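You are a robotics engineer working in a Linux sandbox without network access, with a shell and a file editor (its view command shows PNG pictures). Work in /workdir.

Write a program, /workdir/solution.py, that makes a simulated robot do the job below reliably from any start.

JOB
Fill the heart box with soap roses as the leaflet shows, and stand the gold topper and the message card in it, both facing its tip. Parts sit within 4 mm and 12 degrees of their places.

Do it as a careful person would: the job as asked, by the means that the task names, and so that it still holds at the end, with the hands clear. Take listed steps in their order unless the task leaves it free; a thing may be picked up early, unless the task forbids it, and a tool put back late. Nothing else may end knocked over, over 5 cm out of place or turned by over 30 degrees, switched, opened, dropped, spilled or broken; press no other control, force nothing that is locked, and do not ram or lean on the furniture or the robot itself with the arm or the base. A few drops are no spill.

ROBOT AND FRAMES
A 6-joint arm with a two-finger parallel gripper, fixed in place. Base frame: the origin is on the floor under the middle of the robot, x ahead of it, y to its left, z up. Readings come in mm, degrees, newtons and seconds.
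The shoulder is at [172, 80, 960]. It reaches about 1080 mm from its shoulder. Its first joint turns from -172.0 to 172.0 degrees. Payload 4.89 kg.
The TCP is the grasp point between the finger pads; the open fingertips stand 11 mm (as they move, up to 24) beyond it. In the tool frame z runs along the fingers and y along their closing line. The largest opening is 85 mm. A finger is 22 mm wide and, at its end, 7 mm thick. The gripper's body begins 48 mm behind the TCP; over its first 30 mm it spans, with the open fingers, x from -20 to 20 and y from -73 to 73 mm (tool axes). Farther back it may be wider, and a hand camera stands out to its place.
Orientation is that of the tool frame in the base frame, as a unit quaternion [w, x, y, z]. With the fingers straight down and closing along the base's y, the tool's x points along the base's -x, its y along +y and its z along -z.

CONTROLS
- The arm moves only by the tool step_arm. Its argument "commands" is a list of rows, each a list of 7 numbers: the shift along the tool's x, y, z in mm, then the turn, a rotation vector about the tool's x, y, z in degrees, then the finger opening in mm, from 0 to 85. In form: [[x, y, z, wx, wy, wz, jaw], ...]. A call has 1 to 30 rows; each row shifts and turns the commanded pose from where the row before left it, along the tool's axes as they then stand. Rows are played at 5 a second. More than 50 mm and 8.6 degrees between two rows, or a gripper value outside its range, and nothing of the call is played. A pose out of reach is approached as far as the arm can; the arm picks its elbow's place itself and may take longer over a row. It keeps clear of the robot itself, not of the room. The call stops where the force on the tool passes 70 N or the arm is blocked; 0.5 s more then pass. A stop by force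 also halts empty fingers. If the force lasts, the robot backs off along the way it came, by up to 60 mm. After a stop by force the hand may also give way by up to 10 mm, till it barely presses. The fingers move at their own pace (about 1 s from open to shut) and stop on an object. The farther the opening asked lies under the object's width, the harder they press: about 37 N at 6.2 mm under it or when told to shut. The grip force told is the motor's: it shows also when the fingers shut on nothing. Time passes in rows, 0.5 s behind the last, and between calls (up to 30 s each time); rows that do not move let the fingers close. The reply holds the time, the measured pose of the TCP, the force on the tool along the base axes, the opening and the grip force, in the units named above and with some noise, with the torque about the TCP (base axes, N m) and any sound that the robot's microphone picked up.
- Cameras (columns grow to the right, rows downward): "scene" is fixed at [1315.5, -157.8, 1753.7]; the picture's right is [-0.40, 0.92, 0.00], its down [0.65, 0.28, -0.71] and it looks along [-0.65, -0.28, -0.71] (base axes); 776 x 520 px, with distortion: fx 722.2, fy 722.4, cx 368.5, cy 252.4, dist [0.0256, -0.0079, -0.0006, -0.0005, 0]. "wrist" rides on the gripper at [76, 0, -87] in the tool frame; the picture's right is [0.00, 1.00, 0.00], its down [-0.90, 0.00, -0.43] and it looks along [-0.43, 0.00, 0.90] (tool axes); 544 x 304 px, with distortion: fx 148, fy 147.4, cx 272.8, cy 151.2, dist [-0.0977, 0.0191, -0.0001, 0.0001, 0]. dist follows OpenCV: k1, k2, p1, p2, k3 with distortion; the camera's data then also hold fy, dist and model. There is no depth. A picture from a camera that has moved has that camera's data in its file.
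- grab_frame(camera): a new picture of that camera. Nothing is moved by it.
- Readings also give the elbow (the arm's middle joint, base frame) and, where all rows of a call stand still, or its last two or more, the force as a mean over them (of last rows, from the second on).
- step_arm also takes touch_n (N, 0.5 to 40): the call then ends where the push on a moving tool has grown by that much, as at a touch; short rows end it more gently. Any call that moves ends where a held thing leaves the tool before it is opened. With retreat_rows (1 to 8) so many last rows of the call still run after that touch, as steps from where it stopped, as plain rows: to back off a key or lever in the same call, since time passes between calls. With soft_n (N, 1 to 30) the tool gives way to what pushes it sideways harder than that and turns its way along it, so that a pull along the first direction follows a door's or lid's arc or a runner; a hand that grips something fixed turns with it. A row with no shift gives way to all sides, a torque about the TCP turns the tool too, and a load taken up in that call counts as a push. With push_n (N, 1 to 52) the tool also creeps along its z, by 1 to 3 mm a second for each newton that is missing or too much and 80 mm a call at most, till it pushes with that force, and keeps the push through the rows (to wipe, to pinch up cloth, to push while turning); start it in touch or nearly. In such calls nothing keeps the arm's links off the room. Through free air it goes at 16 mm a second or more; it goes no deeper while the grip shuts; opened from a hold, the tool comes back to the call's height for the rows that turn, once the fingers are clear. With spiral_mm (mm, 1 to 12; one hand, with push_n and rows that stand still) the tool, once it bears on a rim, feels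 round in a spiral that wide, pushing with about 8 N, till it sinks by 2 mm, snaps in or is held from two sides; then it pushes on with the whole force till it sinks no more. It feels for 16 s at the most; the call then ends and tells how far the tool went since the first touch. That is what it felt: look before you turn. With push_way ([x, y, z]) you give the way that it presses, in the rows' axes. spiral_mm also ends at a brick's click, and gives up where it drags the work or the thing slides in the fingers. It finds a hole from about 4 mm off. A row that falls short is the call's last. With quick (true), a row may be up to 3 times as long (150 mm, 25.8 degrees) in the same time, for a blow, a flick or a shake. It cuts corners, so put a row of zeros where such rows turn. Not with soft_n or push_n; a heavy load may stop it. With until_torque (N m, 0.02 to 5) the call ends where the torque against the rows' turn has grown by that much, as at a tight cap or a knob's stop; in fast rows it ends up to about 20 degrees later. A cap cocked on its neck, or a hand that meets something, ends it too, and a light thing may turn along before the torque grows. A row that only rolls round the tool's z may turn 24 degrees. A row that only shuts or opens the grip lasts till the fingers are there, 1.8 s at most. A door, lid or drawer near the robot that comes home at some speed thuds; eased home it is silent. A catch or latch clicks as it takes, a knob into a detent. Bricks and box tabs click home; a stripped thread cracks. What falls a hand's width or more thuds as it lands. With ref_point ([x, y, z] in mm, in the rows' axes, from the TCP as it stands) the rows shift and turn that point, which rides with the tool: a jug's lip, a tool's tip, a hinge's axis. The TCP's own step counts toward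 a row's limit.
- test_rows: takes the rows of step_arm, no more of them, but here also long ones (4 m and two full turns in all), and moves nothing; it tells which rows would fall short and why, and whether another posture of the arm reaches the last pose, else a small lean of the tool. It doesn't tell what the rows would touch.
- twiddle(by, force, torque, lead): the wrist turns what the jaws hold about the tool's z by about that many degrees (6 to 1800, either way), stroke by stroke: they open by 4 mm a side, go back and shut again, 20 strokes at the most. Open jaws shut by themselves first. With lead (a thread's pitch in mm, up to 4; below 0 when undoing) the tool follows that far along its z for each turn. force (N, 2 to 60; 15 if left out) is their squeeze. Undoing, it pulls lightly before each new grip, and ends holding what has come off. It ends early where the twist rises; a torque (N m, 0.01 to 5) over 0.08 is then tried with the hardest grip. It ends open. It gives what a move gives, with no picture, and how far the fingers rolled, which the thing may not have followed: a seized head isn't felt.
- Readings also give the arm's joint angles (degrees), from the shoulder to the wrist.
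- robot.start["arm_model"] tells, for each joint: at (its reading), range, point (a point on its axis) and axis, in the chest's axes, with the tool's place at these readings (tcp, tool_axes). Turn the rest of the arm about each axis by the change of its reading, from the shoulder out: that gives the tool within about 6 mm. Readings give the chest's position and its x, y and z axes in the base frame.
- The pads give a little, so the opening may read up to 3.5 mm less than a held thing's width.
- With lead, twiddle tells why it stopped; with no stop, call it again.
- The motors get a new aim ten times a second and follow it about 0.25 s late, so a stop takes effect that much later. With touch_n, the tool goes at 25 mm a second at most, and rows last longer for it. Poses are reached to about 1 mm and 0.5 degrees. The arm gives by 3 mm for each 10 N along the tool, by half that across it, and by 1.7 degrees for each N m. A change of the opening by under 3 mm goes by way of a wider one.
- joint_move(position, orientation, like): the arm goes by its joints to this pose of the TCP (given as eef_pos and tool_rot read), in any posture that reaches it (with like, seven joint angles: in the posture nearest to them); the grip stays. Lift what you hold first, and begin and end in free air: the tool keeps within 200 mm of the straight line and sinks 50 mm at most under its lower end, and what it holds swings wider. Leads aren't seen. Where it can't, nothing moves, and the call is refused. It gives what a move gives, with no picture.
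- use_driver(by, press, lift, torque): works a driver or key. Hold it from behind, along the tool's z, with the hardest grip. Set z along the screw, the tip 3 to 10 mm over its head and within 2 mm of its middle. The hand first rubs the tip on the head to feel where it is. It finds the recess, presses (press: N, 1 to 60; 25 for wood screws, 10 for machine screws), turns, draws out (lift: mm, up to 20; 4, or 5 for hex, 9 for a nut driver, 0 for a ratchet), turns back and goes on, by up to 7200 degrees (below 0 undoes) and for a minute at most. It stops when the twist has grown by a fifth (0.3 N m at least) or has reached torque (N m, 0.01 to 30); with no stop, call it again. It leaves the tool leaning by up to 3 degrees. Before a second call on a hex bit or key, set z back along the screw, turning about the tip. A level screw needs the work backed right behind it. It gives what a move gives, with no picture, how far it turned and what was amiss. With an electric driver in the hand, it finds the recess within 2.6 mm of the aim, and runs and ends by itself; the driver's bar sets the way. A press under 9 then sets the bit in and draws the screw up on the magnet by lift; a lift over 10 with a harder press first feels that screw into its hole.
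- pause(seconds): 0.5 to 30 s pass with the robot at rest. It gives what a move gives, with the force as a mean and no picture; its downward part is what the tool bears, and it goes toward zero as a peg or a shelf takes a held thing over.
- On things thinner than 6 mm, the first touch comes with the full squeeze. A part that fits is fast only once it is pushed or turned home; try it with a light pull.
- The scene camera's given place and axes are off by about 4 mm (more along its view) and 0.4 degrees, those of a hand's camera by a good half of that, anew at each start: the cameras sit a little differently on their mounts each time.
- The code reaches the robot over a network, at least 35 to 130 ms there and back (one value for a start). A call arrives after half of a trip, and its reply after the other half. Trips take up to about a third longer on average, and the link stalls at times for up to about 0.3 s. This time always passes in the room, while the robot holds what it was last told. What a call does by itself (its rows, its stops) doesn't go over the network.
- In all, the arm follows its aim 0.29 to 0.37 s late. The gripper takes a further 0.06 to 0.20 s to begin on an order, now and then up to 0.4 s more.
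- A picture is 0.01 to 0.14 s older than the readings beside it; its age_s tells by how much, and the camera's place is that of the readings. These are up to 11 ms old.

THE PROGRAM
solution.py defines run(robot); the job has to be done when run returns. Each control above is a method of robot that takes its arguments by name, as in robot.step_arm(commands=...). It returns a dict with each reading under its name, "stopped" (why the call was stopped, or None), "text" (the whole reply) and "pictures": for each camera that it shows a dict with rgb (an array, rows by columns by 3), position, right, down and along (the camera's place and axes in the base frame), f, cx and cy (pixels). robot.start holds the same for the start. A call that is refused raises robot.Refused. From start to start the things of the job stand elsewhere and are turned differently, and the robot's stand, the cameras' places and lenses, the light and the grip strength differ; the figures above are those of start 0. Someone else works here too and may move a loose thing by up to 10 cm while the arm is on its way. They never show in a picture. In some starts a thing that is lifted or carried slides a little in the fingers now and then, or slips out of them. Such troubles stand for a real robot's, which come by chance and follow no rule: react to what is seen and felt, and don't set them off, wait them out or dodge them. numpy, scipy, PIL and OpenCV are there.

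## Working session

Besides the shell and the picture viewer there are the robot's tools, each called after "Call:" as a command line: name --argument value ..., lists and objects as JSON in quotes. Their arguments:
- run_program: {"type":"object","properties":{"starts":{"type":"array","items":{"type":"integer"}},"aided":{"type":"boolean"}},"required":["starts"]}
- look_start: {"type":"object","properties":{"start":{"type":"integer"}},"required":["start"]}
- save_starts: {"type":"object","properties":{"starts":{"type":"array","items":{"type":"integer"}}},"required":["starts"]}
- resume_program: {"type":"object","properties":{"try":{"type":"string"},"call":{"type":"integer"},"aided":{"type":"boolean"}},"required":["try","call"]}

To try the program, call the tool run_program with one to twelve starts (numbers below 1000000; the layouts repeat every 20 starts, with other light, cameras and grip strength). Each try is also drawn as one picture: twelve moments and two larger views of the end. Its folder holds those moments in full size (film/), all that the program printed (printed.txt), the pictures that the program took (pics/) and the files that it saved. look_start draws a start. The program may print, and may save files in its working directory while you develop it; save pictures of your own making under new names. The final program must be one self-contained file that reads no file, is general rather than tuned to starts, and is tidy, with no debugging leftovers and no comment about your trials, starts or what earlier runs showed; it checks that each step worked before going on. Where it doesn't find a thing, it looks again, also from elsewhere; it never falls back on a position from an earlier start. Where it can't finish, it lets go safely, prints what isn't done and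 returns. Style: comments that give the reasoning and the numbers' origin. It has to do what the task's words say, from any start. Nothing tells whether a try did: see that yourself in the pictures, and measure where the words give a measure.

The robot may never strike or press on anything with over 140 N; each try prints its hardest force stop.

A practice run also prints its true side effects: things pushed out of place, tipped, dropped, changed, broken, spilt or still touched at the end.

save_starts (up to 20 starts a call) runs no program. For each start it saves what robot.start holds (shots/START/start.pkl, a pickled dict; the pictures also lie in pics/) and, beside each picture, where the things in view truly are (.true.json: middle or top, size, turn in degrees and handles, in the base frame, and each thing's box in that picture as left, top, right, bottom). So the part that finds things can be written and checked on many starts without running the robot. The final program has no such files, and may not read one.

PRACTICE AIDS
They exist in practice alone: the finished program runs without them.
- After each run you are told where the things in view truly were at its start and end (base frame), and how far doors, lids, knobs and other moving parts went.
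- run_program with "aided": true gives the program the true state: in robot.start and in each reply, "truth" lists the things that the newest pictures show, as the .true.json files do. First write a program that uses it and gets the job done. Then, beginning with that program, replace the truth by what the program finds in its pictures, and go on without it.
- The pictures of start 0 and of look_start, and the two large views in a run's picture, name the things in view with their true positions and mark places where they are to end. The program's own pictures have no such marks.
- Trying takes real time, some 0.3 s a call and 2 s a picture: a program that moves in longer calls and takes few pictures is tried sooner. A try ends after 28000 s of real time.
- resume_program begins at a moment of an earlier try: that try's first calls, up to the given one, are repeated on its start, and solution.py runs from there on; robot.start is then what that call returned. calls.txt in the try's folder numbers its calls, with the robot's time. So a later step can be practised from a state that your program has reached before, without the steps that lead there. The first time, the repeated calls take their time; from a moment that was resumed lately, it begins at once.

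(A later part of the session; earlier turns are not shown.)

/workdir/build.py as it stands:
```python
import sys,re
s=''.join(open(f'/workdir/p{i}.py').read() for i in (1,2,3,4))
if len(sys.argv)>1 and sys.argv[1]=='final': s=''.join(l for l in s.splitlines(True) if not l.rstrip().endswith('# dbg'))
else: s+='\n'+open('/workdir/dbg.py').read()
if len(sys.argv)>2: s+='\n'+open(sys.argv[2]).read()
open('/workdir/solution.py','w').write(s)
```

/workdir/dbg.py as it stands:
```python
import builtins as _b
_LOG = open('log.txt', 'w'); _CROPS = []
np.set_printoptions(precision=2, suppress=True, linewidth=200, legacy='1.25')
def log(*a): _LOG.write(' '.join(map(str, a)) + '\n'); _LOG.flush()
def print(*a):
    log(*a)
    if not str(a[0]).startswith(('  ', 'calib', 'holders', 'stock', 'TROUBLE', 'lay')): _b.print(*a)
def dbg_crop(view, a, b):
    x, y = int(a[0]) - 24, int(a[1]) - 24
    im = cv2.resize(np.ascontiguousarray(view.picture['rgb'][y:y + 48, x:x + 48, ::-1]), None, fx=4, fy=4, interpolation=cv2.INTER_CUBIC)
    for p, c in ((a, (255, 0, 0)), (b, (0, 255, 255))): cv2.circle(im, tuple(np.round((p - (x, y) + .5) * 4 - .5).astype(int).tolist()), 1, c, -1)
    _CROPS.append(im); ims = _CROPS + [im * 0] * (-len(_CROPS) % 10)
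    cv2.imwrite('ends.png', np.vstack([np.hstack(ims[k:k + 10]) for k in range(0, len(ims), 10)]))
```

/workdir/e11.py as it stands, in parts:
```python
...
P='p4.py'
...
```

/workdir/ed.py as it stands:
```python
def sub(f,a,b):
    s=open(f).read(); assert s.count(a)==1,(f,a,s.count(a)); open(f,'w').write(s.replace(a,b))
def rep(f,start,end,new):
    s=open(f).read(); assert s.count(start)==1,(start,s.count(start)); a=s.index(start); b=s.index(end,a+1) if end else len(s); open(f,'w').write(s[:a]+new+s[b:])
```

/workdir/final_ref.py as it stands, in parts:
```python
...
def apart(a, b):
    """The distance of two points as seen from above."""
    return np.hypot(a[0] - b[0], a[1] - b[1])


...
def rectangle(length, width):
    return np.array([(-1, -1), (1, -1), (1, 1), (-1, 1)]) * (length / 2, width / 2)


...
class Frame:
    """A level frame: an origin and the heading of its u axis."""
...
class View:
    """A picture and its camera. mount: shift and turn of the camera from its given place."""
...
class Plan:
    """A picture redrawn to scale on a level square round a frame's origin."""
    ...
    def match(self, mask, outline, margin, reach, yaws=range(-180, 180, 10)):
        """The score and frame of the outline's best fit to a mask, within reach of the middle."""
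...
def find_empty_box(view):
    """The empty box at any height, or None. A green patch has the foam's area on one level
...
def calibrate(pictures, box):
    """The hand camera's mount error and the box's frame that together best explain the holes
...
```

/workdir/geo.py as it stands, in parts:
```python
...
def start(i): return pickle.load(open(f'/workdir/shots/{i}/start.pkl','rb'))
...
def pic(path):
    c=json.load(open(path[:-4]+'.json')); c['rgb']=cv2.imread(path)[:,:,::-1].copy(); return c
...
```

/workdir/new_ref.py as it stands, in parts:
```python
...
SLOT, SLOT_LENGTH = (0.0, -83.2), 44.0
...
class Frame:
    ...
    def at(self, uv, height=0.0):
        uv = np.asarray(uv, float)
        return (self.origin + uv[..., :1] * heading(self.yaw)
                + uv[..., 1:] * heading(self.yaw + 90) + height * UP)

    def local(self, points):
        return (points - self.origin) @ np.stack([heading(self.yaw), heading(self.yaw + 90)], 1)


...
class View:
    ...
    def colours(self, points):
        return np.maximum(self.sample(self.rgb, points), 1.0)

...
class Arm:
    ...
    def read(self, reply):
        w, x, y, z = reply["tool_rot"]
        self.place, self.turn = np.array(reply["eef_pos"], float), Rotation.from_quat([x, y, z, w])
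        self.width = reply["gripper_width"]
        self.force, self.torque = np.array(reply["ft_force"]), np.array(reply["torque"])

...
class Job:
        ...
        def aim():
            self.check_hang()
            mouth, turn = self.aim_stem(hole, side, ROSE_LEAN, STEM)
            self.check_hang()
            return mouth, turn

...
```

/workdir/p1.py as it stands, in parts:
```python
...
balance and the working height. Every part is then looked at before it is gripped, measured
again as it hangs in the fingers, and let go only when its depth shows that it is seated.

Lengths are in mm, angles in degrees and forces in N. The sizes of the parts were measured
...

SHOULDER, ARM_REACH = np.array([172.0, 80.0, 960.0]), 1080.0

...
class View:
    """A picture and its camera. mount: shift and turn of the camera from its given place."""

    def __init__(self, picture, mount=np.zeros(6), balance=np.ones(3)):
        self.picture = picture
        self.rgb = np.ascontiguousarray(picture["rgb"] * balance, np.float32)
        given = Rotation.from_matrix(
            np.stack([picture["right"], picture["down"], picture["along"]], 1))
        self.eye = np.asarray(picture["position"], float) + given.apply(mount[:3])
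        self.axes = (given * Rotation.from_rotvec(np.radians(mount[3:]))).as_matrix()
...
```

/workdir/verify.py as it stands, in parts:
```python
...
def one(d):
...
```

```bash
cd /workdir && python3 - <<'E'
import glob,re,numpy as np
num=lambda l:list(map(float,re.findall(r'-?\d+\.?\d*',l)))
A=[]
for d in sorted(glob.glob('runs/02[35]_start*')):
    L=open(d+'/log.txt').read().splitlines()
    k=[i for i,l in enumerate(L) if 'message' in l][0]
    fm=np.array([num(l) for l in L[:k] if 'foot moved' in l]); off=np.array([num(l) for l in L[:k] if 'offered' in l]); aim=np.array([num(l) for l in L[:k] if 'aimed' in l])
    ba=np.array([num(l.split('from before')[1])[:2] for l in L[:k] if 'box again' in l])
    b0=np.array(num([l for l in L if l.startswith('calib')][-1])[6:8])
    h=[num(l) for l in L[:k] if l.startswith('  hole ')][-1]
    cr=np.array(h[:2])-(b0+(0,94)); c=np.array([-1,1])/2**.5; s=np.array([1,1])/2**.5
    r=[*np.median(fm,0)[:2],np.mean(aim[:,:2]@c),np.mean(off[:,:2]@c),np.mean(off[:,:2]@s),cr@c,cr@s]; A.append(r)
    print(d[-2:],np.round(r,2))
A=np.array(A); print(A.mean(0).round(2)); print(np.corrcoef(A.T)[5].round(2),np.corrcoef(A.T)[6].round(2))
E
```

```text
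40 [ 0.26  0.16  0.02  0.07  0.04  3.1  -2.85]
41 [ 0.16  0.1   0.07  0.02  0.04  5.49 -2.26]
42 [ 0.09  0.01 -0.13 -0.51  0.02  5.83  2.26]
43 [-0.27 -0.18 -0.1  -0.16 -0.11  7.74 -0.21]
44 [-0.64 -0.48 -0.12 -0.35  0.02  4.38  2.86]
45 [-0.24  0.12 -0.11 -0.42 -0.27  8.67 -6.07]
46 [ 0.18 -0.1   0.03 -0.05 -0.06  5.54 -1.71]
53 [ 0.48 -0.47  0.08  0.02 -0.1   6.14 -2.69]
54 [ 0.11 -0.52 -0.09 -0.39 -0.07  3.57  1.12]
55 [ 0.39  0.66 -0.02 -0.3   0.21  1.37  2.38]
56 [-0.17  0.76 -0.   -0.33 -0.04  6.25  0.48]
57 [ 0.26  0.1   0.05 -0.43  0.18  3.2   0.08]
58 [-0.32 -0.08  0.05 -0.13 -0.04  8.12  1.73]
59 [ 0.25 -0.24  0.02 -0.08  0.06  8.15 -1.91]
60 [-0.01 -0.67  0.04 -0.18  0.04  3.64 -0.62]
61 [ 0.33  0.84 -0.06 -0.32  0.05  5.64  2.45]
62 [-0.33 -0.15 -0.05 -0.26 -0.12  6.7   2.22]
63 [ 0.09 -0.55  0.08  0.06  0.13  8.84 -0.03]
64 [-0.13  0.66 -0.07 -0.16  0.24  9.12  2.23]
65 [-0.23  0.88 -0.06 -0.18  0.04  8.05 -2.88]
[ 0.01  0.04 -0.02 -0.2   0.01  5.98 -0.17]
[-0.4   0.06 -0.09  0.22 -0.25  1.   -0.22] [-0.18  0.07 -0.27 -0.37  0.44 -0.22  1.  ]
```

```bash
cd /workdir && python3 - <<'E'
from geo import *
s=start(0); print([k for k in s if k!='pictures']); print(s['arm_model'] if len(str(s['arm_model']))<900 else str(s['arm_model'])[:900])
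print({(tuple(np.round(start(i).get('chest position',start(i).get('chest_position',[0])))), ) for i in range(20)})
print({str(start(i)['arm_model']['joints'][0]['point']) if 'joints' in start(i)['arm_model'] else '' for i in range(20)})
print([start(i)['eef_pos'] for i in range(0,20,3)])
E
```

```text
['stopped', 'text', 'time_s', 'eef_pos', 'tool_rot', 'ft_force', 'torque', 'gripper_width', 'grip_force', 'joint angles', 'elbow', 'chest position', 'chest axes', 'arm_model']
{'at': [-54.36, -1.46, 0.0, 109.6, 108.14, 90.0, -54.36], 'range': [[-170.0, 170.0], [-95.0, 112.0], [0.0, 0.0], [2.0, 164.0], [-66.0, 273.0], [-170.0, 170.0], [-175.0, 175.0]], 'point': [[60.0, 0.0, 0.0], [172.2, 80.4, 0.0], [172.2, 80.4, 0.0], [59.4, 12.9, 424.9], [276.4, -289.9, 302.8], [379.6, -215.9, 302.8], [437.9, -297.2, 202.8]], 'axis': [[0.0, 0.0, 1.0], [0.8127, 0.5826, 0.0], [0.0, 0.0, 0.0], [0.8127, 0.5826, 0.0], [-0.8127, -0.5826, 0.0], [-0.5826, 0.8127, 0.0001], [0.0, 0.0, -1.0]], 'slides': [False, False, False, False, False, False, False], 'tcp': [437.9, -297.1, 60.8], 'tool_axes': [[-1.0, 0.0, 0.0], [0.0, 1.0, 0.0], [0.0, 0.0, -1.0]]}
{((np.float64(-0.0), np.float64(0.0), np.float64(960.0)),)}
{''}
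[[437.7, -297.2, 1020.8], [432.2, -85.6, 1079.0], [539.7, -195.2, 1084.3], [206.9, -522.3, 1100.6], [579.7, -104.7, 1040.2], [599.3, -221.9, 1061.1], [474.2, -309.1, 1033.4]]
```

```bash
cd /workdir && python3 - <<'E'
from ed import *
sub('p1.py','''SHOULDER, ARM_REACH =''','''# From the robot's description. They serve only for rough bearings and to rule out far things.
SHOULDER, ARM_REACH =''')
sub('p1.py','''    """A picture and its camera. mount: shift and turn of the camera from its given place."""''','''    """A picture and its camera. mount: the shift and turn of the camera from its given place.
    balance: factors for red, green and blue that undo the colour of the light."""''')
sub('p1.py','''again as it hangs in the fingers, and let go only when its depth shows that it is seated.
''','''again as it hangs in the fingers, and let go only when its depth shows that it is in its hole.
After each of the leaflet's steps the box is looked over, and a rose that has dropped is sought
and picked up where it lies.
''')
E
python3 build.py final && python3 -c "import solution" && awk 'length>100{print FNR": "length}' solution.py; grep -n "dbg\|log(\|open(" solution.py; wc -l solution.py; cp solution.py final_ref.py; for i in 1 2 3 4; do cp p$i.py p${i}_v28.py; done
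```

```text
389:    shade = np.log(plan.rgb.mean(-1))
1587 solution.py
```

Call:
run_program --starts '[66,67,68,69,70,71,72,73,74,75,76,77]'

```text
start 66: the program ran to its end; ended at 736 s after 519 calls; force stops 0; side effects: none; picture: runs/028_start66/film.png
truly, at the start (base frame, mm): red soap rose middle [700.0, -580.0, 776.0], turned 180.0 degrees; red soap rose middle [816.0, -580.0, 776.0], turned 180.0 degrees; red soap rose middle [758.0, -522.0, 776.0], turned 180.0 degrees; pink soap rose middle [758.0, -580.0, 776.0], turned 180.0 degrees; red soap rose middle [700.0, -464.0, 776.0], turned 180.0 degrees; pink soap rose middle [816.0, -522.0, 776.0], turned 180.0 degrees; red soap rose middle [816.0, -464.0, 776.0], turned 180.0 degrees; red soap rose middle [262.0, -580.0, 776.0], turned 180.0 degrees; pink soap rose middle [320.0, -580.0, 776.0], turned 180.0 degrees; white soap rose middle [700.0, -522.0, 776.0], turned 180.0 degrees; pink soap rose middle [262.0, -522.0, 776.0], turned 180.0 degrees; red soap rose middle [204.0, -580.0, 776.0], turned 180.0 degrees; red soap rose middle [204.0, -522.0, 776.0], turned 180.0 degrees; pink soap rose middle [262.0, -464.0, 776.0], turned 180.0 degrees; red soap rose middle [320.0, -464.0, 776.0], turned 180.0 degrees; red soap rose middle [204.0, -464.0, 776.0], turned 180.0 degrees
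truly, at the end (base frame, mm): red soap rose middle [599.0, -523.0, 796.0], turned 180.0 degrees; red soap rose middle [507.0, -382.0, 796.0], turned 179.0 degrees; red soap rose middle [599.0, -476.0, 796.0], turned 180.0 degrees; pink soap rose middle [460.0, -476.0, 796.0], turned 180.0 degrees; red soap rose middle [552.0, -570.0, 796.0], turned 120.0 degrees; pink soap rose middle [506.0, -429.0, 796.0], turned 179.0 degrees; red soap rose middle [412.0, -475.0, 796.0], turned -180.0 degrees; red soap rose middle [554.0, -429.0, 796.0], turned 164.0 degrees; pink soap rose middle [552.0, -523.0, 796.0], turned 179.0 degrees; white soap rose middle [506.0, -476.0, 796.0], turned 180.0 degrees; pink soap rose middle [459.0, -522.0, 796.0], turned 134.0 degrees; red soap rose middle [459.0, -428.0, 796.0], turned 180.0 degrees; red soap rose middle [412.0, -522.0, 796.0], turned 180.0 degrees; pink soap rose middle [554.0, -477.0, 796.0], turned 119.0 degrees; red soap rose middle [506.0, -523.0, 796.0], turned -120.0 degrees; red soap rose middle [459.0, -570.0, 796.0], turned 179.0 degrees
The box is filled as the leaflet shows.

start 67: the program ran to its end; ended at 717 s after 476 calls; force stops 0; side effects: none; picture: runs/028_start67/film.png
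truly, at the start (base frame, mm): red soap rose middle [700.0, -580.0, 776.0], turned 180.0 degrees; red soap rose middle [816.0, -580.0, 776.0], turned 180.0 degrees; red soap rose middle [758.0, -522.0, 776.0], turned 180.0 degrees; pink soap rose middle [758.0, -580.0, 776.0], turned 180.0 degrees; red soap rose middle [700.0, -464.0, 776.0], turned 180.0 degrees; pink soap rose middle [816.0, -522.0, 776.0], turned 180.0 degrees; red soap rose middle [816.0, -464.0, 776.0], turned 180.0 degrees; red soap rose middle [262.0, -580.0, 776.0], turned 180.0 degrees; pink soap rose middle [320.0, -580.0, 776.0], turned 180.0 degrees; white soap rose middle [700.0, -522.0, 776.0], turned 180.0 degrees; pink soap rose middle [262.0, -522.0, 776.0], turned 180.0 degrees; red soap rose middle [204.0, -580.0, 776.0], turned 180.0 degrees; red soap rose middle [204.0, -522.0, 776.0], turned 180.0 degrees; pink soap rose middle [262.0, -464.0, 776.0], turned 180.0 degrees; red soap rose middle [320.0, -464.0, 776.0], turned 180.0 degrees; red soap rose middle [204.0, -464.0, 776.0], turned 180.0 degrees
truly, at the end (base frame, mm): red soap rose middle [598.0, -529.0, 796.0], turned 180.0 degrees; red soap rose middle [505.0, -388.0, 796.0], turned 180.0 degrees; red soap rose middle [599.0, -481.0, 796.0], turned 180.0 degrees; pink soap rose middle [458.0, -481.0, 796.0], turned 179.0 degrees; red soap rose middle [551.0, -575.0, 796.0], turned 119.0 degrees; pink soap rose middle [505.0, -434.0, 796.0], turned 179.0 degrees; red soap rose middle [411.0, -481.0, 796.0], turned 179.0 degrees; red soap rose middle [552.0, -434.0, 796.0], turned 164.0 degrees; pink soap rose middle [551.0, -528.0, 796.0], turned 179.0 degrees; white soap rose middle [505.0, -481.0, 796.0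], turned 180.0 degrees; pink soap rose middle [457.0, -527.0, 796.0], turned 180.0 degrees; red soap rose middle [458.0, -434.0, 796.0], turned 180.0 degrees; red soap rose middle [410.0, -528.0, 796.0], turned -180.0 degrees; pink soap rose middle [552.0, -482.0, 796.0], turned 119.0 degrees; red soap rose middle [504.0, -528.0, 796.0], turned -120.0 degrees; red soap rose middle [457.0, -575.0, 796.0], turned 180.0 degrees
The box is filled as the leaflet shows.

start 68: the program ran to its end; ended at 740 s after 509 calls; force stops 0; side effects: none; picture: runs/028_start68/film.png
truly, at the start (base frame, mm): red soap rose middle [700.0, -580.0, 776.0], turned 180.0 degrees; red soap rose middle [816.0, -580.0, 776.0], turned 180.0 degrees; red soap rose middle [758.0, -522.0, 776.0], turned 180.0 degrees; pink soap rose middle [758.0, -580.0, 776.0], turned 180.0 degrees; red soap rose middle [700.0, -464.0, 776.0], turned 180.0 degrees; pink soap rose middle [816.0, -522.0, 776.0], turned 180.0 degrees; red soap rose middle [816.0, -464.0, 776.0], turned 180.0 degrees; red soap rose middle [262.0, -580.0, 776.0], turned 180.0 degrees; pink soap rose middle [320.0, -580.0, 776.0], turned 180.0 degrees; white soap rose middle [700.0, -522.0, 776.0], turned 180.0 degrees; pink soap rose middle [262.0, -522.0, 776.0], turned 180.0 degrees; red soap rose middle [204.0, -580.0, 776.0], turned 180.0 degrees; red soap rose middle [204.0, -522.0, 776.0], turned 180.0 degrees; pink soap rose middle [262.0, -464.0, 776.0], turned 180.0 degrees; red soap rose middle [320.0, -464.0, 776.0], turned 180.0 degrees; red soap rose middle [204.0, -464.0, 776.0], turned 180.0 degrees
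truly, at the end (base frame, mm): red soap rose middle [601.0, -529.0, 796.0], turned -180.0 degrees; red soap rose middle [507.0, -388.0, 796.0], turned -180.0 degrees; red soap rose middle [601.0, -481.0, 796.0], turned -180.0 degrees; pink soap rose middle [460.0, -482.0, 796.0], turned -180.0 degrees; red soap rose middle [554.0, -575.0, 796.0], turned 120.0 degrees; pink soap rose middle [507.0, -435.0, 796.0], turned -180.0 degrees; red soap rose middle [414.0, -482.0, 796.0], turned -180.0 degrees; red soap rose middle [554.0, -434.0, 796.0], turned 180.0 degrees; pink soap rose middle [554.0, -528.0, 796.0], turned -180.0 degrees; white soap rose middle [507.0, -481.0, 796.0], turned -180.0 degrees; pink soap rose middle [460.0, -529.0, 796.0], turned -180.0 degrees; red soap rose middle [460.0, -434.0, 796.0], turned -180.0 degrees; red soap rose middle [413.0, -528.0, 796.0], turned -180.0 degrees; pink soap rose middle [554.0, -482.0, 796.0], turned -180.0 degrees; red soap rose middle [507.0, -528.0, 796.0], turned -180.0 degrees; red soap rose middle [460.0, -576.0, 796.0], turned -180.0 degrees
the card: it wasn't found
The box is filled as the leaflet shows.

start 69: the program ran to its end; ended at 721 s after 499 calls; force stops 0; side effects: none; picture: runs/028_start69/film.png
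truly, at the start (base frame, mm): red soap rose middle [700.0, -580.0, 776.0], turned 180.0 degrees; red soap rose middle [816.0, -580.0, 776.0], turned 180.0 degrees; red soap rose middle [758.0, -522.0, 776.0], turned 180.0 degrees; pink soap rose middle [758.0, -580.0, 776.0], turned 180.0 degrees; red soap rose middle [700.0, -464.0, 776.0], turned 180.0 degrees; pink soap rose middle [816.0, -522.0, 776.0], turned 180.0 degrees; red soap rose middle [816.0, -464.0, 776.0], turned 180.0 degrees; red soap rose middle [262.0, -580.0, 776.0], turned 180.0 degrees; pink soap rose middle [320.0, -580.0, 776.0], turned 180.0 degrees; white soap rose middle [700.0, -522.0, 776.0], turned 180.0 degrees; pink soap rose middle [262.0, -522.0, 776.0], turned 180.0 degrees; red soap rose middle [204.0, -580.0, 776.0], turned 180.0 degrees; red soap rose middle [204.0, -522.0, 776.0], turned 180.0 degrees; pink soap rose middle [262.0, -464.0, 776.0], turned 180.0 degrees; red soap rose middle [320.0, -464.0, 776.0], turned 180.0 degrees; red soap rose middle [204.0, -464.0, 776.0], turned 180.0 degrees
truly, at the end (base frame, mm): red soap rose middle [601.0, -528.0, 796.0], turned -179.0 degrees; red soap rose middle [505.0, -389.0, 796.0], turned -179.0 degrees; red soap rose middle [600.0, -482.0, 796.0], turned -179.0 degrees; pink soap rose middle [459.0, -484.0, 796.0], turned -179.0 degrees; red soap rose middle [555.0, -577.0, 796.0], turned 120.0 degrees; pink soap rose middle [505.0, -436.0, 796.0], turned 136.0 degrees; red soap rose middle [412.0, -485.0, 796.0], turned -179.0 degrees; red soap rose middle [552.0, -436.0, 796.0], turned 165.0 degrees; pink soap rose middle [554.0, -529.0, 796.0], turned -179.0 degrees; white soap rose middle [506.0, -483.0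, 796.0], turned -179.0 degrees; pink soap rose middle [460.0, -530.0, 796.0], turned -179.0 degrees; red soap rose middle [458.0, -436.0, 796.0], turned -179.0 degrees; red soap rose middle [413.0, -532.0, 796.0], turned -180.0 degrees; pink soap rose middle [553.0, -482.0, 796.0], turned 121.0 degrees; red soap rose middle [507.0, -530.0, 796.0], turned -119.0 degrees; red soap rose middle [461.0, -577.0, 796.0], turned -179.0 degrees
the card: it slipped out of the fingers
The box is filled as the leaflet shows.

start 70: the program ran to its end; ended at 652 s after 481 calls; force stops 0; side effects: none; picture: runs/028_start70/film.png
truly, at the start (base frame, mm): red soap rose middle [700.0, -580.0, 776.0], turned 180.0 degrees; red soap rose middle [816.0, -580.0, 776.0], turned 180.0 degrees; red soap rose middle [758.0, -522.0, 776.0], turned 180.0 degrees; pink soap rose middle [758.0, -580.0, 776.0], turned 180.0 degrees; red soap rose middle [700.0, -464.0, 776.0], turned 180.0 degrees; pink soap rose middle [816.0, -522.0, 776.0], turned 180.0 degrees; red soap rose middle [816.0, -464.0, 776.0], turned 180.0 degrees; red soap rose middle [262.0, -580.0, 776.0], turned 180.0 degrees; pink soap rose middle [320.0, -580.0, 776.0], turned 180.0 degrees; white soap rose middle [700.0, -522.0, 776.0], turned 180.0 degrees; pink soap rose middle [262.0, -522.0, 776.0], turned 180.0 degrees; red soap rose middle [204.0, -580.0, 776.0], turned 180.0 degrees; red soap rose middle [204.0, -522.0, 776.0], turned 180.0 degrees; pink soap rose middle [262.0, -464.0, 776.0], turned 180.0 degrees; red soap rose middle [320.0, -464.0, 776.0], turned 180.0 degrees; red soap rose middle [204.0, -464.0, 776.0], turned 180.0 degrees
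truly, at the end (base frame, mm): red soap rose middle [599.0, -528.0, 796.0], turned -179.0 degrees; red soap rose middle [504.0, -388.0, 796.0], turned -180.0 degrees; red soap rose middle [599.0, -481.0, 796.0], turned 180.0 degrees; pink soap rose middle [458.0, -481.0, 796.0], turned -180.0 degrees; red soap rose middle [552.0, -575.0, 796.0], turned 120.0 degrees; pink soap rose middle [504.0, -434.0, 796.0], turned -180.0 degrees; red soap rose middle [411.0, -481.0, 796.0], turned -180.0 degrees; red soap rose middle [551.0, -434.0, 796.0], turned 165.0 degrees; pink soap rose middle [552.0, -528.0, 796.0], turned -180.0 degrees; white soap rose middle [505.0, -481.0, 796.0], turned -179.0 degrees; pink soap rose middle [458.0, -529.0, 796.0], turned -180.0 degrees; red soap rose middle [457.0, -434.0, 796.0], turned 180.0 degrees; red soap rose middle [411.0, -529.0, 796.0], turned -180.0 degrees; pink soap rose middle [552.0, -481.0, 796.0], turned 120.0 degrees; red soap rose middle [505.0, -529.0, 796.0], turned -120.0 degrees; red soap rose middle [458.0, -575.0, 796.0], turned -180.0 degrees
The box is filled as the leaflet shows.

start 71: the program ran to its end; ended at 673 s after 447 calls; force stops 0; side effects: none; picture: runs/028_start71/film.png
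truly, at the start (base frame, mm): red soap rose middle [700.0, -580.0, 776.0], turned 180.0 degrees; red soap rose middle [816.0, -580.0, 776.0], turned 180.0 degrees; red soap rose middle [758.0, -522.0, 776.0], turned 180.0 degrees; pink soap rose middle [758.0, -580.0, 776.0], turned 180.0 degrees; red soap rose middle [700.0, -464.0, 776.0], turned 180.0 degrees; pink soap rose middle [816.0, -522.0, 776.0], turned 180.0 degrees; red soap rose middle [816.0, -464.0, 776.0], turned 180.0 degrees; red soap rose middle [262.0, -580.0, 776.0], turned 180.0 degrees; pink soap rose middle [320.0, -580.0, 776.0], turned 180.0 degrees; white soap rose middle [700.0, -522.0, 776.0], turned 180.0 degrees; pink soap rose middle [262.0, -522.0, 776.0], turned 180.0 degrees; red soap rose middle [204.0, -580.0, 776.0], turned 180.0 degrees; red soap rose middle [204.0, -522.0, 776.0], turned 180.0 degrees; pink soap rose middle [262.0, -464.0, 776.0], turned 180.0 degrees; red soap rose middle [320.0, -464.0, 776.0], turned 180.0 degrees; red soap rose middle [204.0, -464.0, 776.0], turned 180.0 degrees
truly, at the end (base frame, mm): red soap rose middle [601.0, -529.0, 796.0], turned -180.0 degrees; red soap rose middle [505.0, -389.0, 796.0], turned 180.0 degrees; red soap rose middle [600.0, -482.0, 796.0], turned -180.0 degrees; pink soap rose middle [459.0, -484.0, 796.0], turned -180.0 degrees; red soap rose middle [554.0, -577.0, 796.0], turned 120.0 degrees; pink soap rose middle [506.0, -437.0, 796.0], turned 180.0 degrees; red soap rose middle [412.0, -485.0, 796.0], turned 180.0 degrees; red soap rose middle [553.0, -436.0, 796.0], turned 165.0 degrees; pink soap rose middle [554.0, -530.0, 796.0], turned -180.0 degrees; white soap rose middle [506.0, -484.0,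 796.0], turned -180.0 degrees; pink soap rose middle [460.0, -531.0, 796.0], turned 135.0 degrees; red soap rose middle [459.0, -437.0, 796.0], turned 180.0 degrees; red soap rose middle [413.0, -531.0, 796.0], turned -180.0 degrees; pink soap rose middle [553.0, -483.0, 796.0], turned 120.0 degrees; red soap rose middle [507.0, -531.0, 796.0], turned -119.0 degrees; red soap rose middle [460.0, -578.0, 796.0], turned -180.0 degrees
The box is filled as the leaflet shows.

start 72: the program ran to its end; ended at 666 s after 463 calls; force stops 0; side effects: none; picture: runs/028_start72/film.png
truly, at the start (base frame, mm): red soap rose middle [700.0, -580.0, 776.0], turned 180.0 degrees; red soap rose middle [816.0, -580.0, 776.0], turned 180.0 degrees; red soap rose middle [758.0, -522.0, 776.0], turned 180.0 degrees; pink soap rose middle [758.0, -580.0, 776.0], turned 180.0 degrees; red soap rose middle [700.0, -464.0, 776.0], turned 180.0 degrees; pink soap rose middle [816.0, -522.0, 776.0], turned 180.0 degrees; red soap rose middle [816.0, -464.0, 776.0], turned 180.0 degrees; red soap rose middle [262.0, -580.0, 776.0], turned 180.0 degrees; pink soap rose middle [320.0, -580.0, 776.0], turned 180.0 degrees; white soap rose middle [700.0, -522.0, 776.0], turned 180.0 degrees; pink soap rose middle [262.0, -522.0, 776.0], turned 180.0 degrees; red soap rose middle [204.0, -580.0, 776.0], turned 180.0 degrees; red soap rose middle [204.0, -522.0, 776.0], turned 180.0 degrees; pink soap rose middle [262.0, -464.0, 776.0], turned 180.0 degrees; red soap rose middle [320.0, -464.0, 776.0], turned 180.0 degrees; red soap rose middle [204.0, -464.0, 776.0], turned 180.0 degrees
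truly, at the end (base frame, mm): red soap rose middle [603.0, -533.0, 796.0], turned 180.0 degrees; red soap rose middle [510.0, -392.0, 796.0], turned 180.0 degrees; red soap rose middle [603.0, -486.0, 796.0], turned 180.0 degrees; pink soap rose middle [462.0, -486.0, 796.0], turned 180.0 degrees; red soap rose middle [556.0, -579.0, 796.0], turned 120.0 degrees; pink soap rose middle [510.0, -439.0, 796.0], turned 180.0 degrees; red soap rose middle [415.0, -485.0, 796.0], turned 180.0 degrees; red soap rose middle [557.0, -438.0, 796.0], turned 164.0 degrees; pink soap rose middle [556.0, -533.0, 796.0], turned -180.0 degrees; white soap rose middle [509.0, -486.0, 796.0], turned 180.0 degrees; pink soap rose middle [462.0, -532.0, 796.0], turned 180.0 degrees; red soap rose middle [462.0, -439.0, 796.0], turned 179.0 degrees; red soap rose middle [415.0, -532.0, 796.0], turned -180.0 degrees; pink soap rose middle [557.0, -486.0, 796.0], turned 120.0 degrees; red soap rose middle [509.0, -532.0, 796.0], turned -120.0 degrees; red soap rose middle [462.0, -579.0, 796.0], turned -180.0 degrees
The box is filled as the leaflet shows.

start 73: the program ran to its end; ended at 786 s after 532 calls; force stops 0; side effects: none; picture: runs/028_start73/film.png
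truly, at the start (base frame, mm): red soap rose middle [700.0, -580.0, 776.0], turned 180.0 degrees; red soap rose middle [816.0, -580.0, 776.0], turned 180.0 degrees; red soap rose middle [758.0, -522.0, 776.0], turned 180.0 degrees; pink soap rose middle [758.0, -580.0, 776.0], turned 180.0 degrees; red soap rose middle [700.0, -464.0, 776.0], turned 180.0 degrees; pink soap rose middle [816.0, -522.0, 776.0], turned 180.0 degrees; red soap rose middle [816.0, -464.0, 776.0], turned 180.0 degrees; red soap rose middle [262.0, -580.0, 776.0], turned 180.0 degrees; pink soap rose middle [320.0, -580.0, 776.0], turned 180.0 degrees; white soap rose middle [700.0, -522.0, 776.0], turned 180.0 degrees; pink soap rose middle [262.0, -522.0, 776.0], turned 180.0 degrees; red soap rose middle [204.0, -580.0, 776.0], turned 180.0 degrees; red soap rose middle [204.0, -522.0, 776.0], turned 180.0 degrees; pink soap rose middle [262.0, -464.0, 776.0], turned 180.0 degrees; red soap rose middle [320.0, -464.0, 776.0], turned 180.0 degrees; red soap rose middle [204.0, -464.0, 776.0], turned 180.0 degrees
truly, at the end (base frame, mm): red soap rose middle [602.0, -529.0, 796.0], turned -179.0 degrees; red soap rose middle [505.0, -391.0, 796.0], turned -179.0 degrees; red soap rose middle [601.0, -482.0, 796.0], turned -179.0 degrees; pink soap rose middle [460.0, -485.0, 796.0], turned -179.0 degrees; red soap rose middle [556.0, -577.0, 796.0], turned -134.0 degrees; pink soap rose middle [506.0, -438.0, 796.0], turned -179.0 degrees; red soap rose middle [413.0, -486.0, 796.0], turned -179.0 degrees; red soap rose middle [553.0, -437.0, 796.0], turned 166.0 degrees; pink soap rose middle [555.0, -531.0, 796.0], turned -179.0 degrees; white soap rose middle [507.0, -484.0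, 796.0], turned -7.0 degrees; pink soap rose middle [461.0, -533.0, 796.0], turned -179.0 degrees; red soap rose middle [459.0, -439.0, 796.0], turned 180.0 degrees; red soap rose middle [414.0, -534.0, 796.0], turned -179.0 degrees; pink soap rose middle [554.0, -484.0, 796.0], turned 122.0 degrees; red soap rose middle [508.0, -531.0, 796.0], turned -118.0 degrees; red soap rose middle [462.0, -579.0, 796.0], turned -179.0 degrees
the white rose +0 mm across and +0 mm toward the tip: it has turned in the fingers
The box is filled as the leaflet shows.

start 74: the program ran to its end; ended at 665 s after 461 calls; force stops 0; side effects: none; picture: runs/028_start74/film.png
truly, at the start (base frame, mm): red soap rose middle [700.0, -580.0, 776.0], turned 180.0 degrees; red soap rose middle [816.0, -580.0, 776.0], turned 180.0 degrees; red soap rose middle [758.0, -522.0, 776.0], turned 180.0 degrees; pink soap rose middle [758.0, -580.0, 776.0], turned 180.0 degrees; red soap rose middle [700.0, -464.0, 776.0], turned 180.0 degrees; pink soap rose middle [816.0, -522.0, 776.0], turned 180.0 degrees; red soap rose middle [816.0, -464.0, 776.0], turned 180.0 degrees; red soap rose middle [262.0, -580.0, 776.0], turned 180.0 degrees; pink soap rose middle [320.0, -580.0, 776.0], turned 180.0 degrees; white soap rose middle [700.0, -522.0, 776.0], turned 180.0 degrees; pink soap rose middle [262.0, -522.0, 776.0], turned 180.0 degrees; red soap rose middle [204.0, -580.0, 776.0], turned 180.0 degrees; red soap rose middle [204.0, -522.0, 776.0], turned 180.0 degrees; pink soap rose middle [262.0, -464.0, 776.0], turned 180.0 degrees; red soap rose middle [320.0, -464.0, 776.0], turned 180.0 degrees; red soap rose middle [204.0, -464.0, 776.0], turned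 180.0 degrees
truly, at the end (base frame, mm): red soap rose middle [602.0, -526.0, 796.0], turned 180.0 degrees; red soap rose middle [507.0, -386.0, 796.0], turned -180.0 degrees; red soap rose middle [602.0, -479.0, 796.0], turned 180.0 degrees; pink soap rose middle [461.0, -480.0, 796.0], turned -180.0 degrees; red soap rose middle [555.0, -574.0, 796.0], turned -135.0 degrees; pink soap rose middle [508.0, -432.0, 796.0], turned 180.0 degrees; red soap rose middle [413.0, -480.0, 796.0], turned 180.0 degrees; red soap rose middle [555.0, -432.0, 796.0], turned 160.0 degrees; pink soap rose middle [555.0, -525.0, 796.0], turned 180.0 degrees; white soap rose middle [508.0, -479.0, 796.0], turned -180.0 degrees; pink soap rose middle [461.0, -527.0, 796.0], turned -180.0 degrees; red soap rose middle [460.0, -432.0, 796.0], turned 180.0 degrees; red soap rose middle [414.0, -527.0, 796.0], turned 180.0 degrees; pink soap rose middle [554.0, -479.0, 796.0], turned 120.0 degrees; red soap rose middle [508.0, -526.0, 796.0], turned -120.0 degrees; red soap rose middle [461.0, -573.0, 796.0], turned -180.0 degrees
The box is filled as the leaflet shows.

start 75: the program ran to its end; ended at 671 s after 456 calls; force stops 0; side effects: none; picture: runs/028_start75/film.png
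truly, at the start (base frame, mm): red soap rose middle [700.0, -580.0, 776.0], turned 180.0 degrees; red soap rose middle [816.0, -580.0, 776.0], turned 180.0 degrees; red soap rose middle [758.0, -522.0, 776.0], turned 180.0 degrees; pink soap rose middle [758.0, -580.0, 776.0], turned 180.0 degrees; red soap rose middle [700.0, -464.0, 776.0], turned 180.0 degrees; pink soap rose middle [816.0, -522.0, 776.0], turned 180.0 degrees; red soap rose middle [816.0, -464.0, 776.0], turned 180.0 degrees; red soap rose middle [262.0, -580.0, 776.0], turned 180.0 degrees; pink soap rose middle [320.0, -580.0, 776.0], turned 180.0 degrees; white soap rose middle [700.0, -522.0, 776.0], turned 180.0 degrees; pink soap rose middle [262.0, -522.0, 776.0], turned 180.0 degrees; red soap rose middle [204.0, -580.0, 776.0], turned 180.0 degrees; red soap rose middle [204.0, -522.0, 776.0], turned 180.0 degrees; pink soap rose middle [262.0, -464.0, 776.0], turned 180.0 degrees; red soap rose middle [320.0, -464.0, 776.0], turned 180.0 degrees; red soap rose middle [204.0, -464.0, 776.0], turned 180.0 degrees
truly, at the end (base frame, mm): red soap rose middle [605.0, -526.0, 796.0], turned -180.0 degrees; red soap rose middle [463.0, -433.0, 796.0], turned -180.0 degrees; red soap rose middle [605.0, -479.0, 796.0], turned -180.0 degrees; pink soap rose middle [463.0, -481.0, 796.0], turned -180.0 degrees; red soap rose middle [558.0, -573.0, 796.0], turned 120.0 degrees; pink soap rose middle [510.0, -433.0, 796.0], turned -180.0 degrees; red soap rose middle [464.0, -574.0, 796.0], turned -180.0 degrees; red soap rose middle [557.0, -433.0, 796.0], turned 165.0 degrees; pink soap rose middle [558.0, -526.0, 796.0], turned -180.0 degrees; white soap rose middle [511.0, -480.0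, 796.0], turned -180.0 degrees; pink soap rose middle [464.0, -527.0, 796.0], turned -180.0 degrees; red soap rose middle [510.0, -386.0, 796.0], turned -180.0 degrees; red soap rose middle [417.0, -480.0, 796.0], turned -180.0 degrees; pink soap rose middle [558.0, -480.0, 796.0], turned 120.0 degrees; red soap rose middle [511.0, -527.0, 796.0], turned -119.0 degrees; red soap rose middle [417.0, -527.0, 796.0], turned -180.0 degrees
The box is filled as the leaflet shows.

start 76: the program ran to its end; ended at 702 s after 496 calls; force stops 0; side effects: none; picture: runs/028_start76/film.png
truly, at the start (base frame, mm): red soap rose middle [700.0, -580.0, 776.0], turned 180.0 degrees; red soap rose middle [816.0, -580.0, 776.0], turned 180.0 degrees; red soap rose middle [758.0, -522.0, 776.0], turned 180.0 degrees; pink soap rose middle [758.0, -580.0, 776.0], turned 180.0 degrees; red soap rose middle [700.0, -464.0, 776.0], turned 180.0 degrees; pink soap rose middle [816.0, -522.0, 776.0], turned 180.0 degrees; red soap rose middle [816.0, -464.0, 776.0], turned 180.0 degrees; red soap rose middle [262.0, -580.0, 776.0], turned 180.0 degrees; pink soap rose middle [320.0, -580.0, 776.0], turned 180.0 degrees; white soap rose middle [700.0, -522.0, 776.0], turned 180.0 degrees; pink soap rose middle [262.0, -522.0, 776.0], turned 180.0 degrees; red soap rose middle [204.0, -580.0, 776.0], turned 180.0 degrees; red soap rose middle [204.0, -522.0, 776.0], turned 180.0 degrees; pink soap rose middle [262.0, -464.0, 776.0], turned 180.0 degrees; red soap rose middle [320.0, -464.0, 776.0], turned 180.0 degrees; red soap rose middle [204.0, -464.0, 776.0], turned 180.0 degrees
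truly, at the end (base frame, mm): red soap rose middle [600.0, -526.0, 796.0], turned -180.0 degrees; red soap rose middle [506.0, -385.0, 796.0], turned 179.0 degrees; red soap rose middle [600.0, -479.0, 796.0], turned -180.0 degrees; pink soap rose middle [459.0, -479.0, 796.0], turned -180.0 degrees; red soap rose middle [553.0, -573.0, 796.0], turned 120.0 degrees; pink soap rose middle [506.0, -432.0, 796.0], turned 180.0 degrees; red soap rose middle [412.0, -479.0, 796.0], turned 180.0 degrees; red soap rose middle [553.0, -432.0, 796.0], turned 165.0 degrees; pink soap rose middle [553.0, -526.0, 796.0], turned -180.0 degrees; white soap rose middle [506.0, -479.0, 796.0], turned -180.0 degrees; pink soap rose middle [459.0, -526.0, 796.0], turned -180.0 degrees; red soap rose middle [459.0, -432.0, 796.0], turned 180.0 degrees; red soap rose middle [412.0, -525.0, 796.0], turned -180.0 degrees; pink soap rose middle [553.0, -479.0, 796.0], turned 120.0 degrees; red soap rose middle [506.0, -526.0, 796.0], turned -120.0 degrees; red soap rose middle [459.0, -572.0, 796.0], turned -180.0 degrees
The box is filled as the leaflet shows.

start 77: the program ran to its end; ended at 684 s after 495 calls; force stops 0; side effects: none; picture: runs/028_start77/film.png
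truly, at the start (base frame, mm): red soap rose middle [700.0, -580.0, 776.0], turned 180.0 degrees; red soap rose middle [816.0, -580.0, 776.0], turned 180.0 degrees; red soap rose middle [758.0, -522.0, 776.0], turned 180.0 degrees; pink soap rose middle [758.0, -580.0, 776.0], turned 180.0 degrees; red soap rose middle [700.0, -464.0, 776.0], turned 180.0 degrees; pink soap rose middle [816.0, -522.0, 776.0], turned 180.0 degrees; red soap rose middle [816.0, -464.0, 776.0], turned 180.0 degrees; red soap rose middle [262.0, -580.0, 776.0], turned 180.0 degrees; pink soap rose middle [320.0, -580.0, 776.0], turned 180.0 degrees; white soap rose middle [700.0, -522.0, 776.0], turned 180.0 degrees; pink soap rose middle [262.0, -522.0, 776.0], turned 180.0 degrees; red soap rose middle [204.0, -580.0, 776.0], turned 180.0 degrees; red soap rose middle [204.0, -522.0, 776.0], turned 180.0 degrees; pink soap rose middle [262.0, -464.0, 776.0], turned 180.0 degrees; red soap rose middle [320.0, -464.0, 776.0], turned 180.0 degrees; red soap rose middle [204.0, -464.0, 776.0], turned 180.0 degrees
truly, at the end (base frame, mm): red soap rose middle [603.0, -524.0, 796.0], turned -180.0 degrees; red soap rose middle [507.0, -385.0, 796.0], turned -180.0 degrees; red soap rose middle [602.0, -478.0, 796.0], turned 180.0 degrees; pink soap rose middle [461.0, -479.0, 796.0], turned -180.0 degrees; red soap rose middle [556.0, -572.0, 796.0], turned -135.0 degrees; pink soap rose middle [508.0, -432.0, 796.0], turned 134.0 degrees; red soap rose middle [414.0, -479.0, 796.0], turned 180.0 degrees; red soap rose middle [555.0, -431.0, 796.0], turned 164.0 degrees; pink soap rose middle [556.0, -525.0, 796.0], turned -180.0 degrees; white soap rose middle [508.0, -479.0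, 796.0], turned -180.0 degrees; pink soap rose middle [462.0, -525.0, 796.0], turned 180.0 degrees; red soap rose middle [461.0, -431.0, 796.0], turned 180.0 degrees; red soap rose middle [415.0, -526.0, 796.0], turned -180.0 degrees; pink soap rose middle [555.0, -478.0, 796.0], turned 120.0 degrees; red soap rose middle [509.0, -526.0, 796.0], turned -120.0 degrees; red soap rose middle [462.0, -573.0, 796.0], turned -180.0 degrees
The box is filled as the leaflet shows.
```

```bash
cd /workdir && python3 verify.py 028
```

```text
028_start66 roses 15 +white True worst 1.5 box [ 508. -476.] -0.2 topper ([-3.5, 1.5], 0.0)
028_start67 roses 15 +white True worst 1.4 box [ 505. -480.] -0.5 topper ([-1.0, -1.5], 0.0)
028_start68 roses 15 +white True worst 1.4 box [ 507. -481.] 0.3 topper ([-2.5, -0.5], 0.0)
028_start69 roses 15 +white True worst 1.4 box [ 507. -483.] 0.7 topper ([-0.0, -1.0], -1.0)
028_start70 roses 15 +white True worst 1.4 box [ 505. -481.] 0.3 topper ([-1.0, -0.5], 0.0)
028_start71 roses 15 +white True worst 1.6 box [ 507. -484.] 0.6 topper ([-2.0, 0.0], -1.0)
028_start72 roses 15 +white True worst 1.4 box [ 510. -485.] -0.1 topper ([-2.0, -0.5], 0.0)
028_start73 roses 15 +white True worst 1.7 box [ 507. -484.] 1.4 topper ([-1.5, 1.0], 0.0)
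028_start74 roses 15 +white True worst 1.3 box [ 507. -480.] 0.2 topper ([0.0, 0.5], 0.0)
028_start75 roses 15 +white True worst 1.7 box [ 512. -480.] 0.2 topper ([-1.5, 0.5], 0.0)
028_start76 roses 15 +white True worst 1.6 box [ 505. -478.] -0.0 topper ([-1.5, -0.0], 0.0)
028_start77 roses 15 +white True worst 1.6 box [ 508. -478.] 0.4 topper ([-1.0, -0.5], 0.0)
```

View /workdir/v/verify.png

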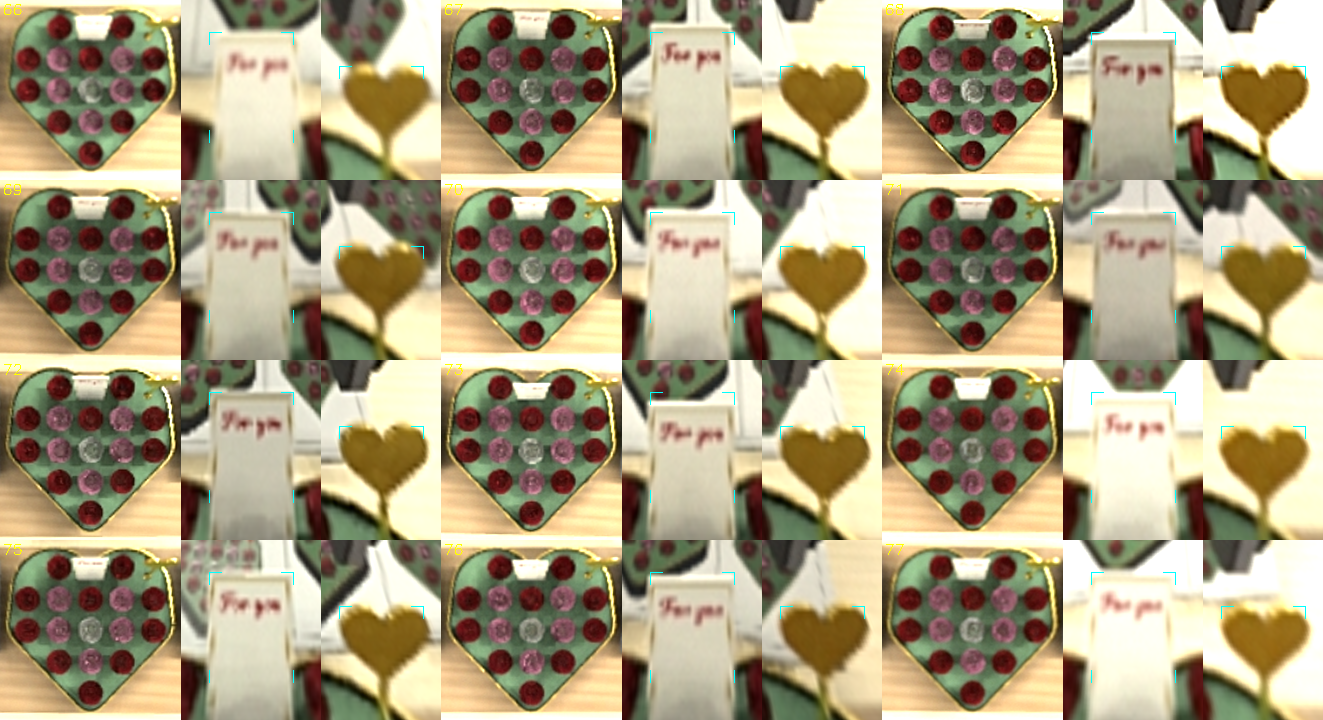

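```bash
cd /workdir && cat > verify2.py <<'E'
import re,sys
src=open('verify.py').read().split("    s=2.0")[0]
src+='''    s=4.0
    u,v=np.meshgrid(np.arange(35,-35,-1/s),np.arange(-16,16,1/s))
    im=top.colours(b.at(np.stack([u,v+S.SLOT[1]],-1),94))
    # top edge in the front view: strongest gold-edge/ink reference is the writing's middle
    uu,h=np.meshgrid(np.arange(-16,16,.5),np.arange(60,105,.25))
    f=front.colours(b.at(np.stack([uu,0*uu+S.SLOT[1]],-1))+h[...,None]*S.UP)
    ink=((f[...,0]+f[...,2])/(2*f[...,1])).mean(1); ink=(ink-np.median(ink))[h[:,0]<93]; w=(ink-.5*ink.max()).clip(0); hf=(w*h[h[:,0]<93,0]).sum()/w.sum()
    hh=np.arange(45,115,.25); uu,h=np.meshgrid(np.arange(-14,14,.5),hh)
    f=over.colours(b.at(np.stack([uu,0*uu+S.SLOT[1]],-1))+h[...,None]*S.UP)
    ink=((f[...,0]+f[...,2])/(2*f[...,1])).mean(1); ink=ink-np.median(ink); w=(ink-.5*ink.max()).clip(0); ho=(w*hh).sum()/w.sum()
    # intersect the two rays in the v-z plane
    def ray(view,hgt):
        e=np.r_[b.local(view.eye)[1],view.eye[2]-z]; return e,np.array([S.SLOT[1],hgt])-e
    (e1,d1),(e2,d2)=ray(front,hf),ray(over,ho); t=np.linalg.solve(np.c_[d1,-d2],e2-e1); p=e1+t[0]*d1
    print(d[-2:],'writing: off plane %.1f  height %.1f'%(p[0]-S.SLOT[1],p[1]),'(front %.1f, above %.1f)'%(hf,ho))
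    im=np.clip(im*1.2,0,255).astype(np.uint8).copy()
    for x in(0,260): cv2.line(im,(x,64),(x+20,64),(0,255,255),1)
    cv2.putText(im,d[-2:],(2,14),0,.5,(255,255,0),1); return im[:,:,::-1]
D=[d for a in sys.argv[1:] for d in sorted(glob.glob(f'runs/{a}_start*'),key=lambda d:int(d.split('start')[-1]))]
I=[one(d) for d in D]; I+=[I[0]*0]*(-len(I)%4)
cv2.imwrite('v/verify2.png',np.vstack([np.hstack(I[k:k+4]) for k in range(0,len(I),4)]))
'''
exec(src)
E
python3 verify2.py 028
```

```text
66 writing: off plane 1.2  height 78.7 (front 77.7, above 75.1)
67 writing: off plane -4.2  height 78.6 (front 82.0, above 90.6)
68 writing: off plane 2.9  height 77.6 (front 75.1, above 68.1)
69 writing: off plane 1.0  height 79.3 (front 78.4, above 76.0)
70 writing: off plane 0.9  height 79.0 (front 78.2, above 75.9)
71 writing: off plane 0.5  height 78.1 (front 77.7, above 76.5)
72 writing: off plane 0.6  height 78.7 (front 78.2, above 76.9)
73 writing: off plane 5.6  height 78.2 (front 73.0, above 58.9)
74 writing: off plane 1.5  height 77.8 (front 76.4, above 72.8)
75 writing: off plane 1.2  height 78.4 (front 77.3, above 74.6)
76 writing: off plane 3.5  height 77.8 (front 74.7, above 66.2)
77 writing: off plane 2.1  height 79.1 (front 77.3, above 72.1)
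```

View /workdir/v/verify2.png

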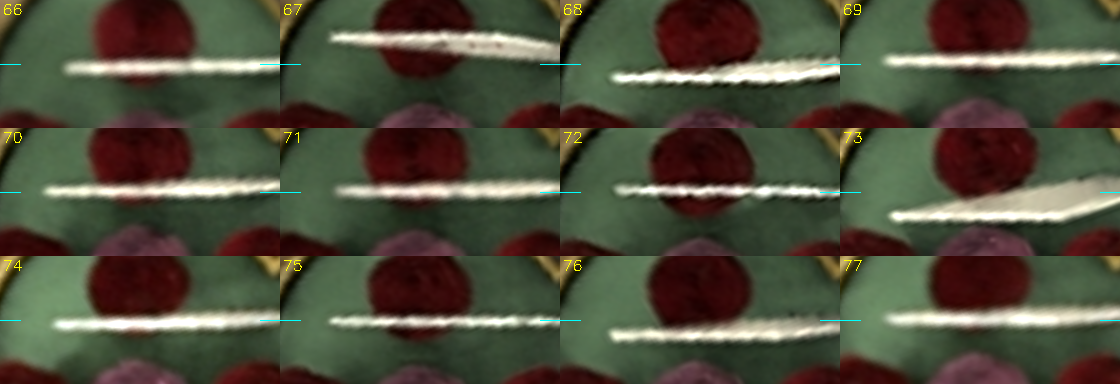

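```bash
cd /workdir && cat > t5.py <<'E'
import glob,json,cv2,numpy as np,sys
from geo import pic
import final_ref as S
for s in (68,69):
    d=f'runs/028_start{s}'; F=sorted(glob.glob(d+'/pics/*wrist.png'),key=lambda f:int(f.split('/')[-1].split('_')[0])); P=[pic(f) for f in F[:8]]
    k=2 if abs(P[2]['position'][2]-P[1]['position'][2])<70 and P[2]['position'][2]>1100 else 1
    box=S.find_empty_box(S.View(P[k])); m,box,mis=S.calibrate(P[k:k+5],box)
    bal=S.FOAM_RGB/np.median(S.Plan(S.View(P[k],m),box,60,2).rgb.reshape(-1,3),0); I=[]
    for f in F:
        c=json.load(open(f[:-3]+'json')); e=np.array(c['position'])
        if S.apart(e,(285,-380))<40 and e[2]>1000 and c['along'][2]<-0.9:
            v=S.View(pic(f),m,bal); p=S.Plan(v,S.Frame(np.r_[e[:2],box.origin[2]-32],0.),75,1.)
            pale=p.rgb[...,2]>.76*p.rgb[...,0]; sc,h=p.match(pale,S.rectangle(66,32),8,28)
            print(s,f.split('/')[-1],e.round(),round(float(sc),2),h.origin.round(1),h.yaw)
            I.append(np.vstack([np.clip(p.rgb,0,255).astype(np.uint8)[:,:,::-1],np.dstack([pale*255]*3).astype(np.uint8)]))
    cv2.imwrite(f'v/h{s}.png',np.hstack(I))
a,b=cv2.imread('v/h68.png'),cv2.imread('v/h69.png'); cv2.imwrite('v/e.png',np.hstack([a,b]))
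E
python3 t5.py; grep -h "holder score" runs/02[35]_*/log.txt | awk '{print $3}' | sort -n | uniq -c | awk '{printf "%s:%s ",$2,$1}'
```

```text
68 448_wrist.png [ 299. -380. 1023.] 0.84 [ 285.3 -380.1  761.9] -182.0
68 455_wrist.png [ 285. -379. 1022.] 0.85 [ 284.  -380.4  761.9] -178.0
69 026_wrist.png [ 299. -387. 1025.] 0.82 [ 286.8 -381.1  762.4] -182.0
69 425_wrist.png [ 287. -381. 1023.] 0.82 [ 285.  -380.6  762.4] -177.0
69 456_wrist.png [ 295. -386. 1024.] 0.81 [ 286.6 -380.8  762.4] -184.0
69 462_wrist.png [ 284. -382. 1023.] 0.84 [ 284.7 -381.5  762.4] -182.0
0.4:1 0.41:9 0.42:20 0.43:9 0.44:3 0.46:1 0.47:12 0.48:2 0.51:25 0.52:4 0.53:13 0.54:23 0.76:1 0.78:1 0.79:11 0.8:14 0.81:28 0.82:16 0.83:11 0.84:8 0.86:1 
```

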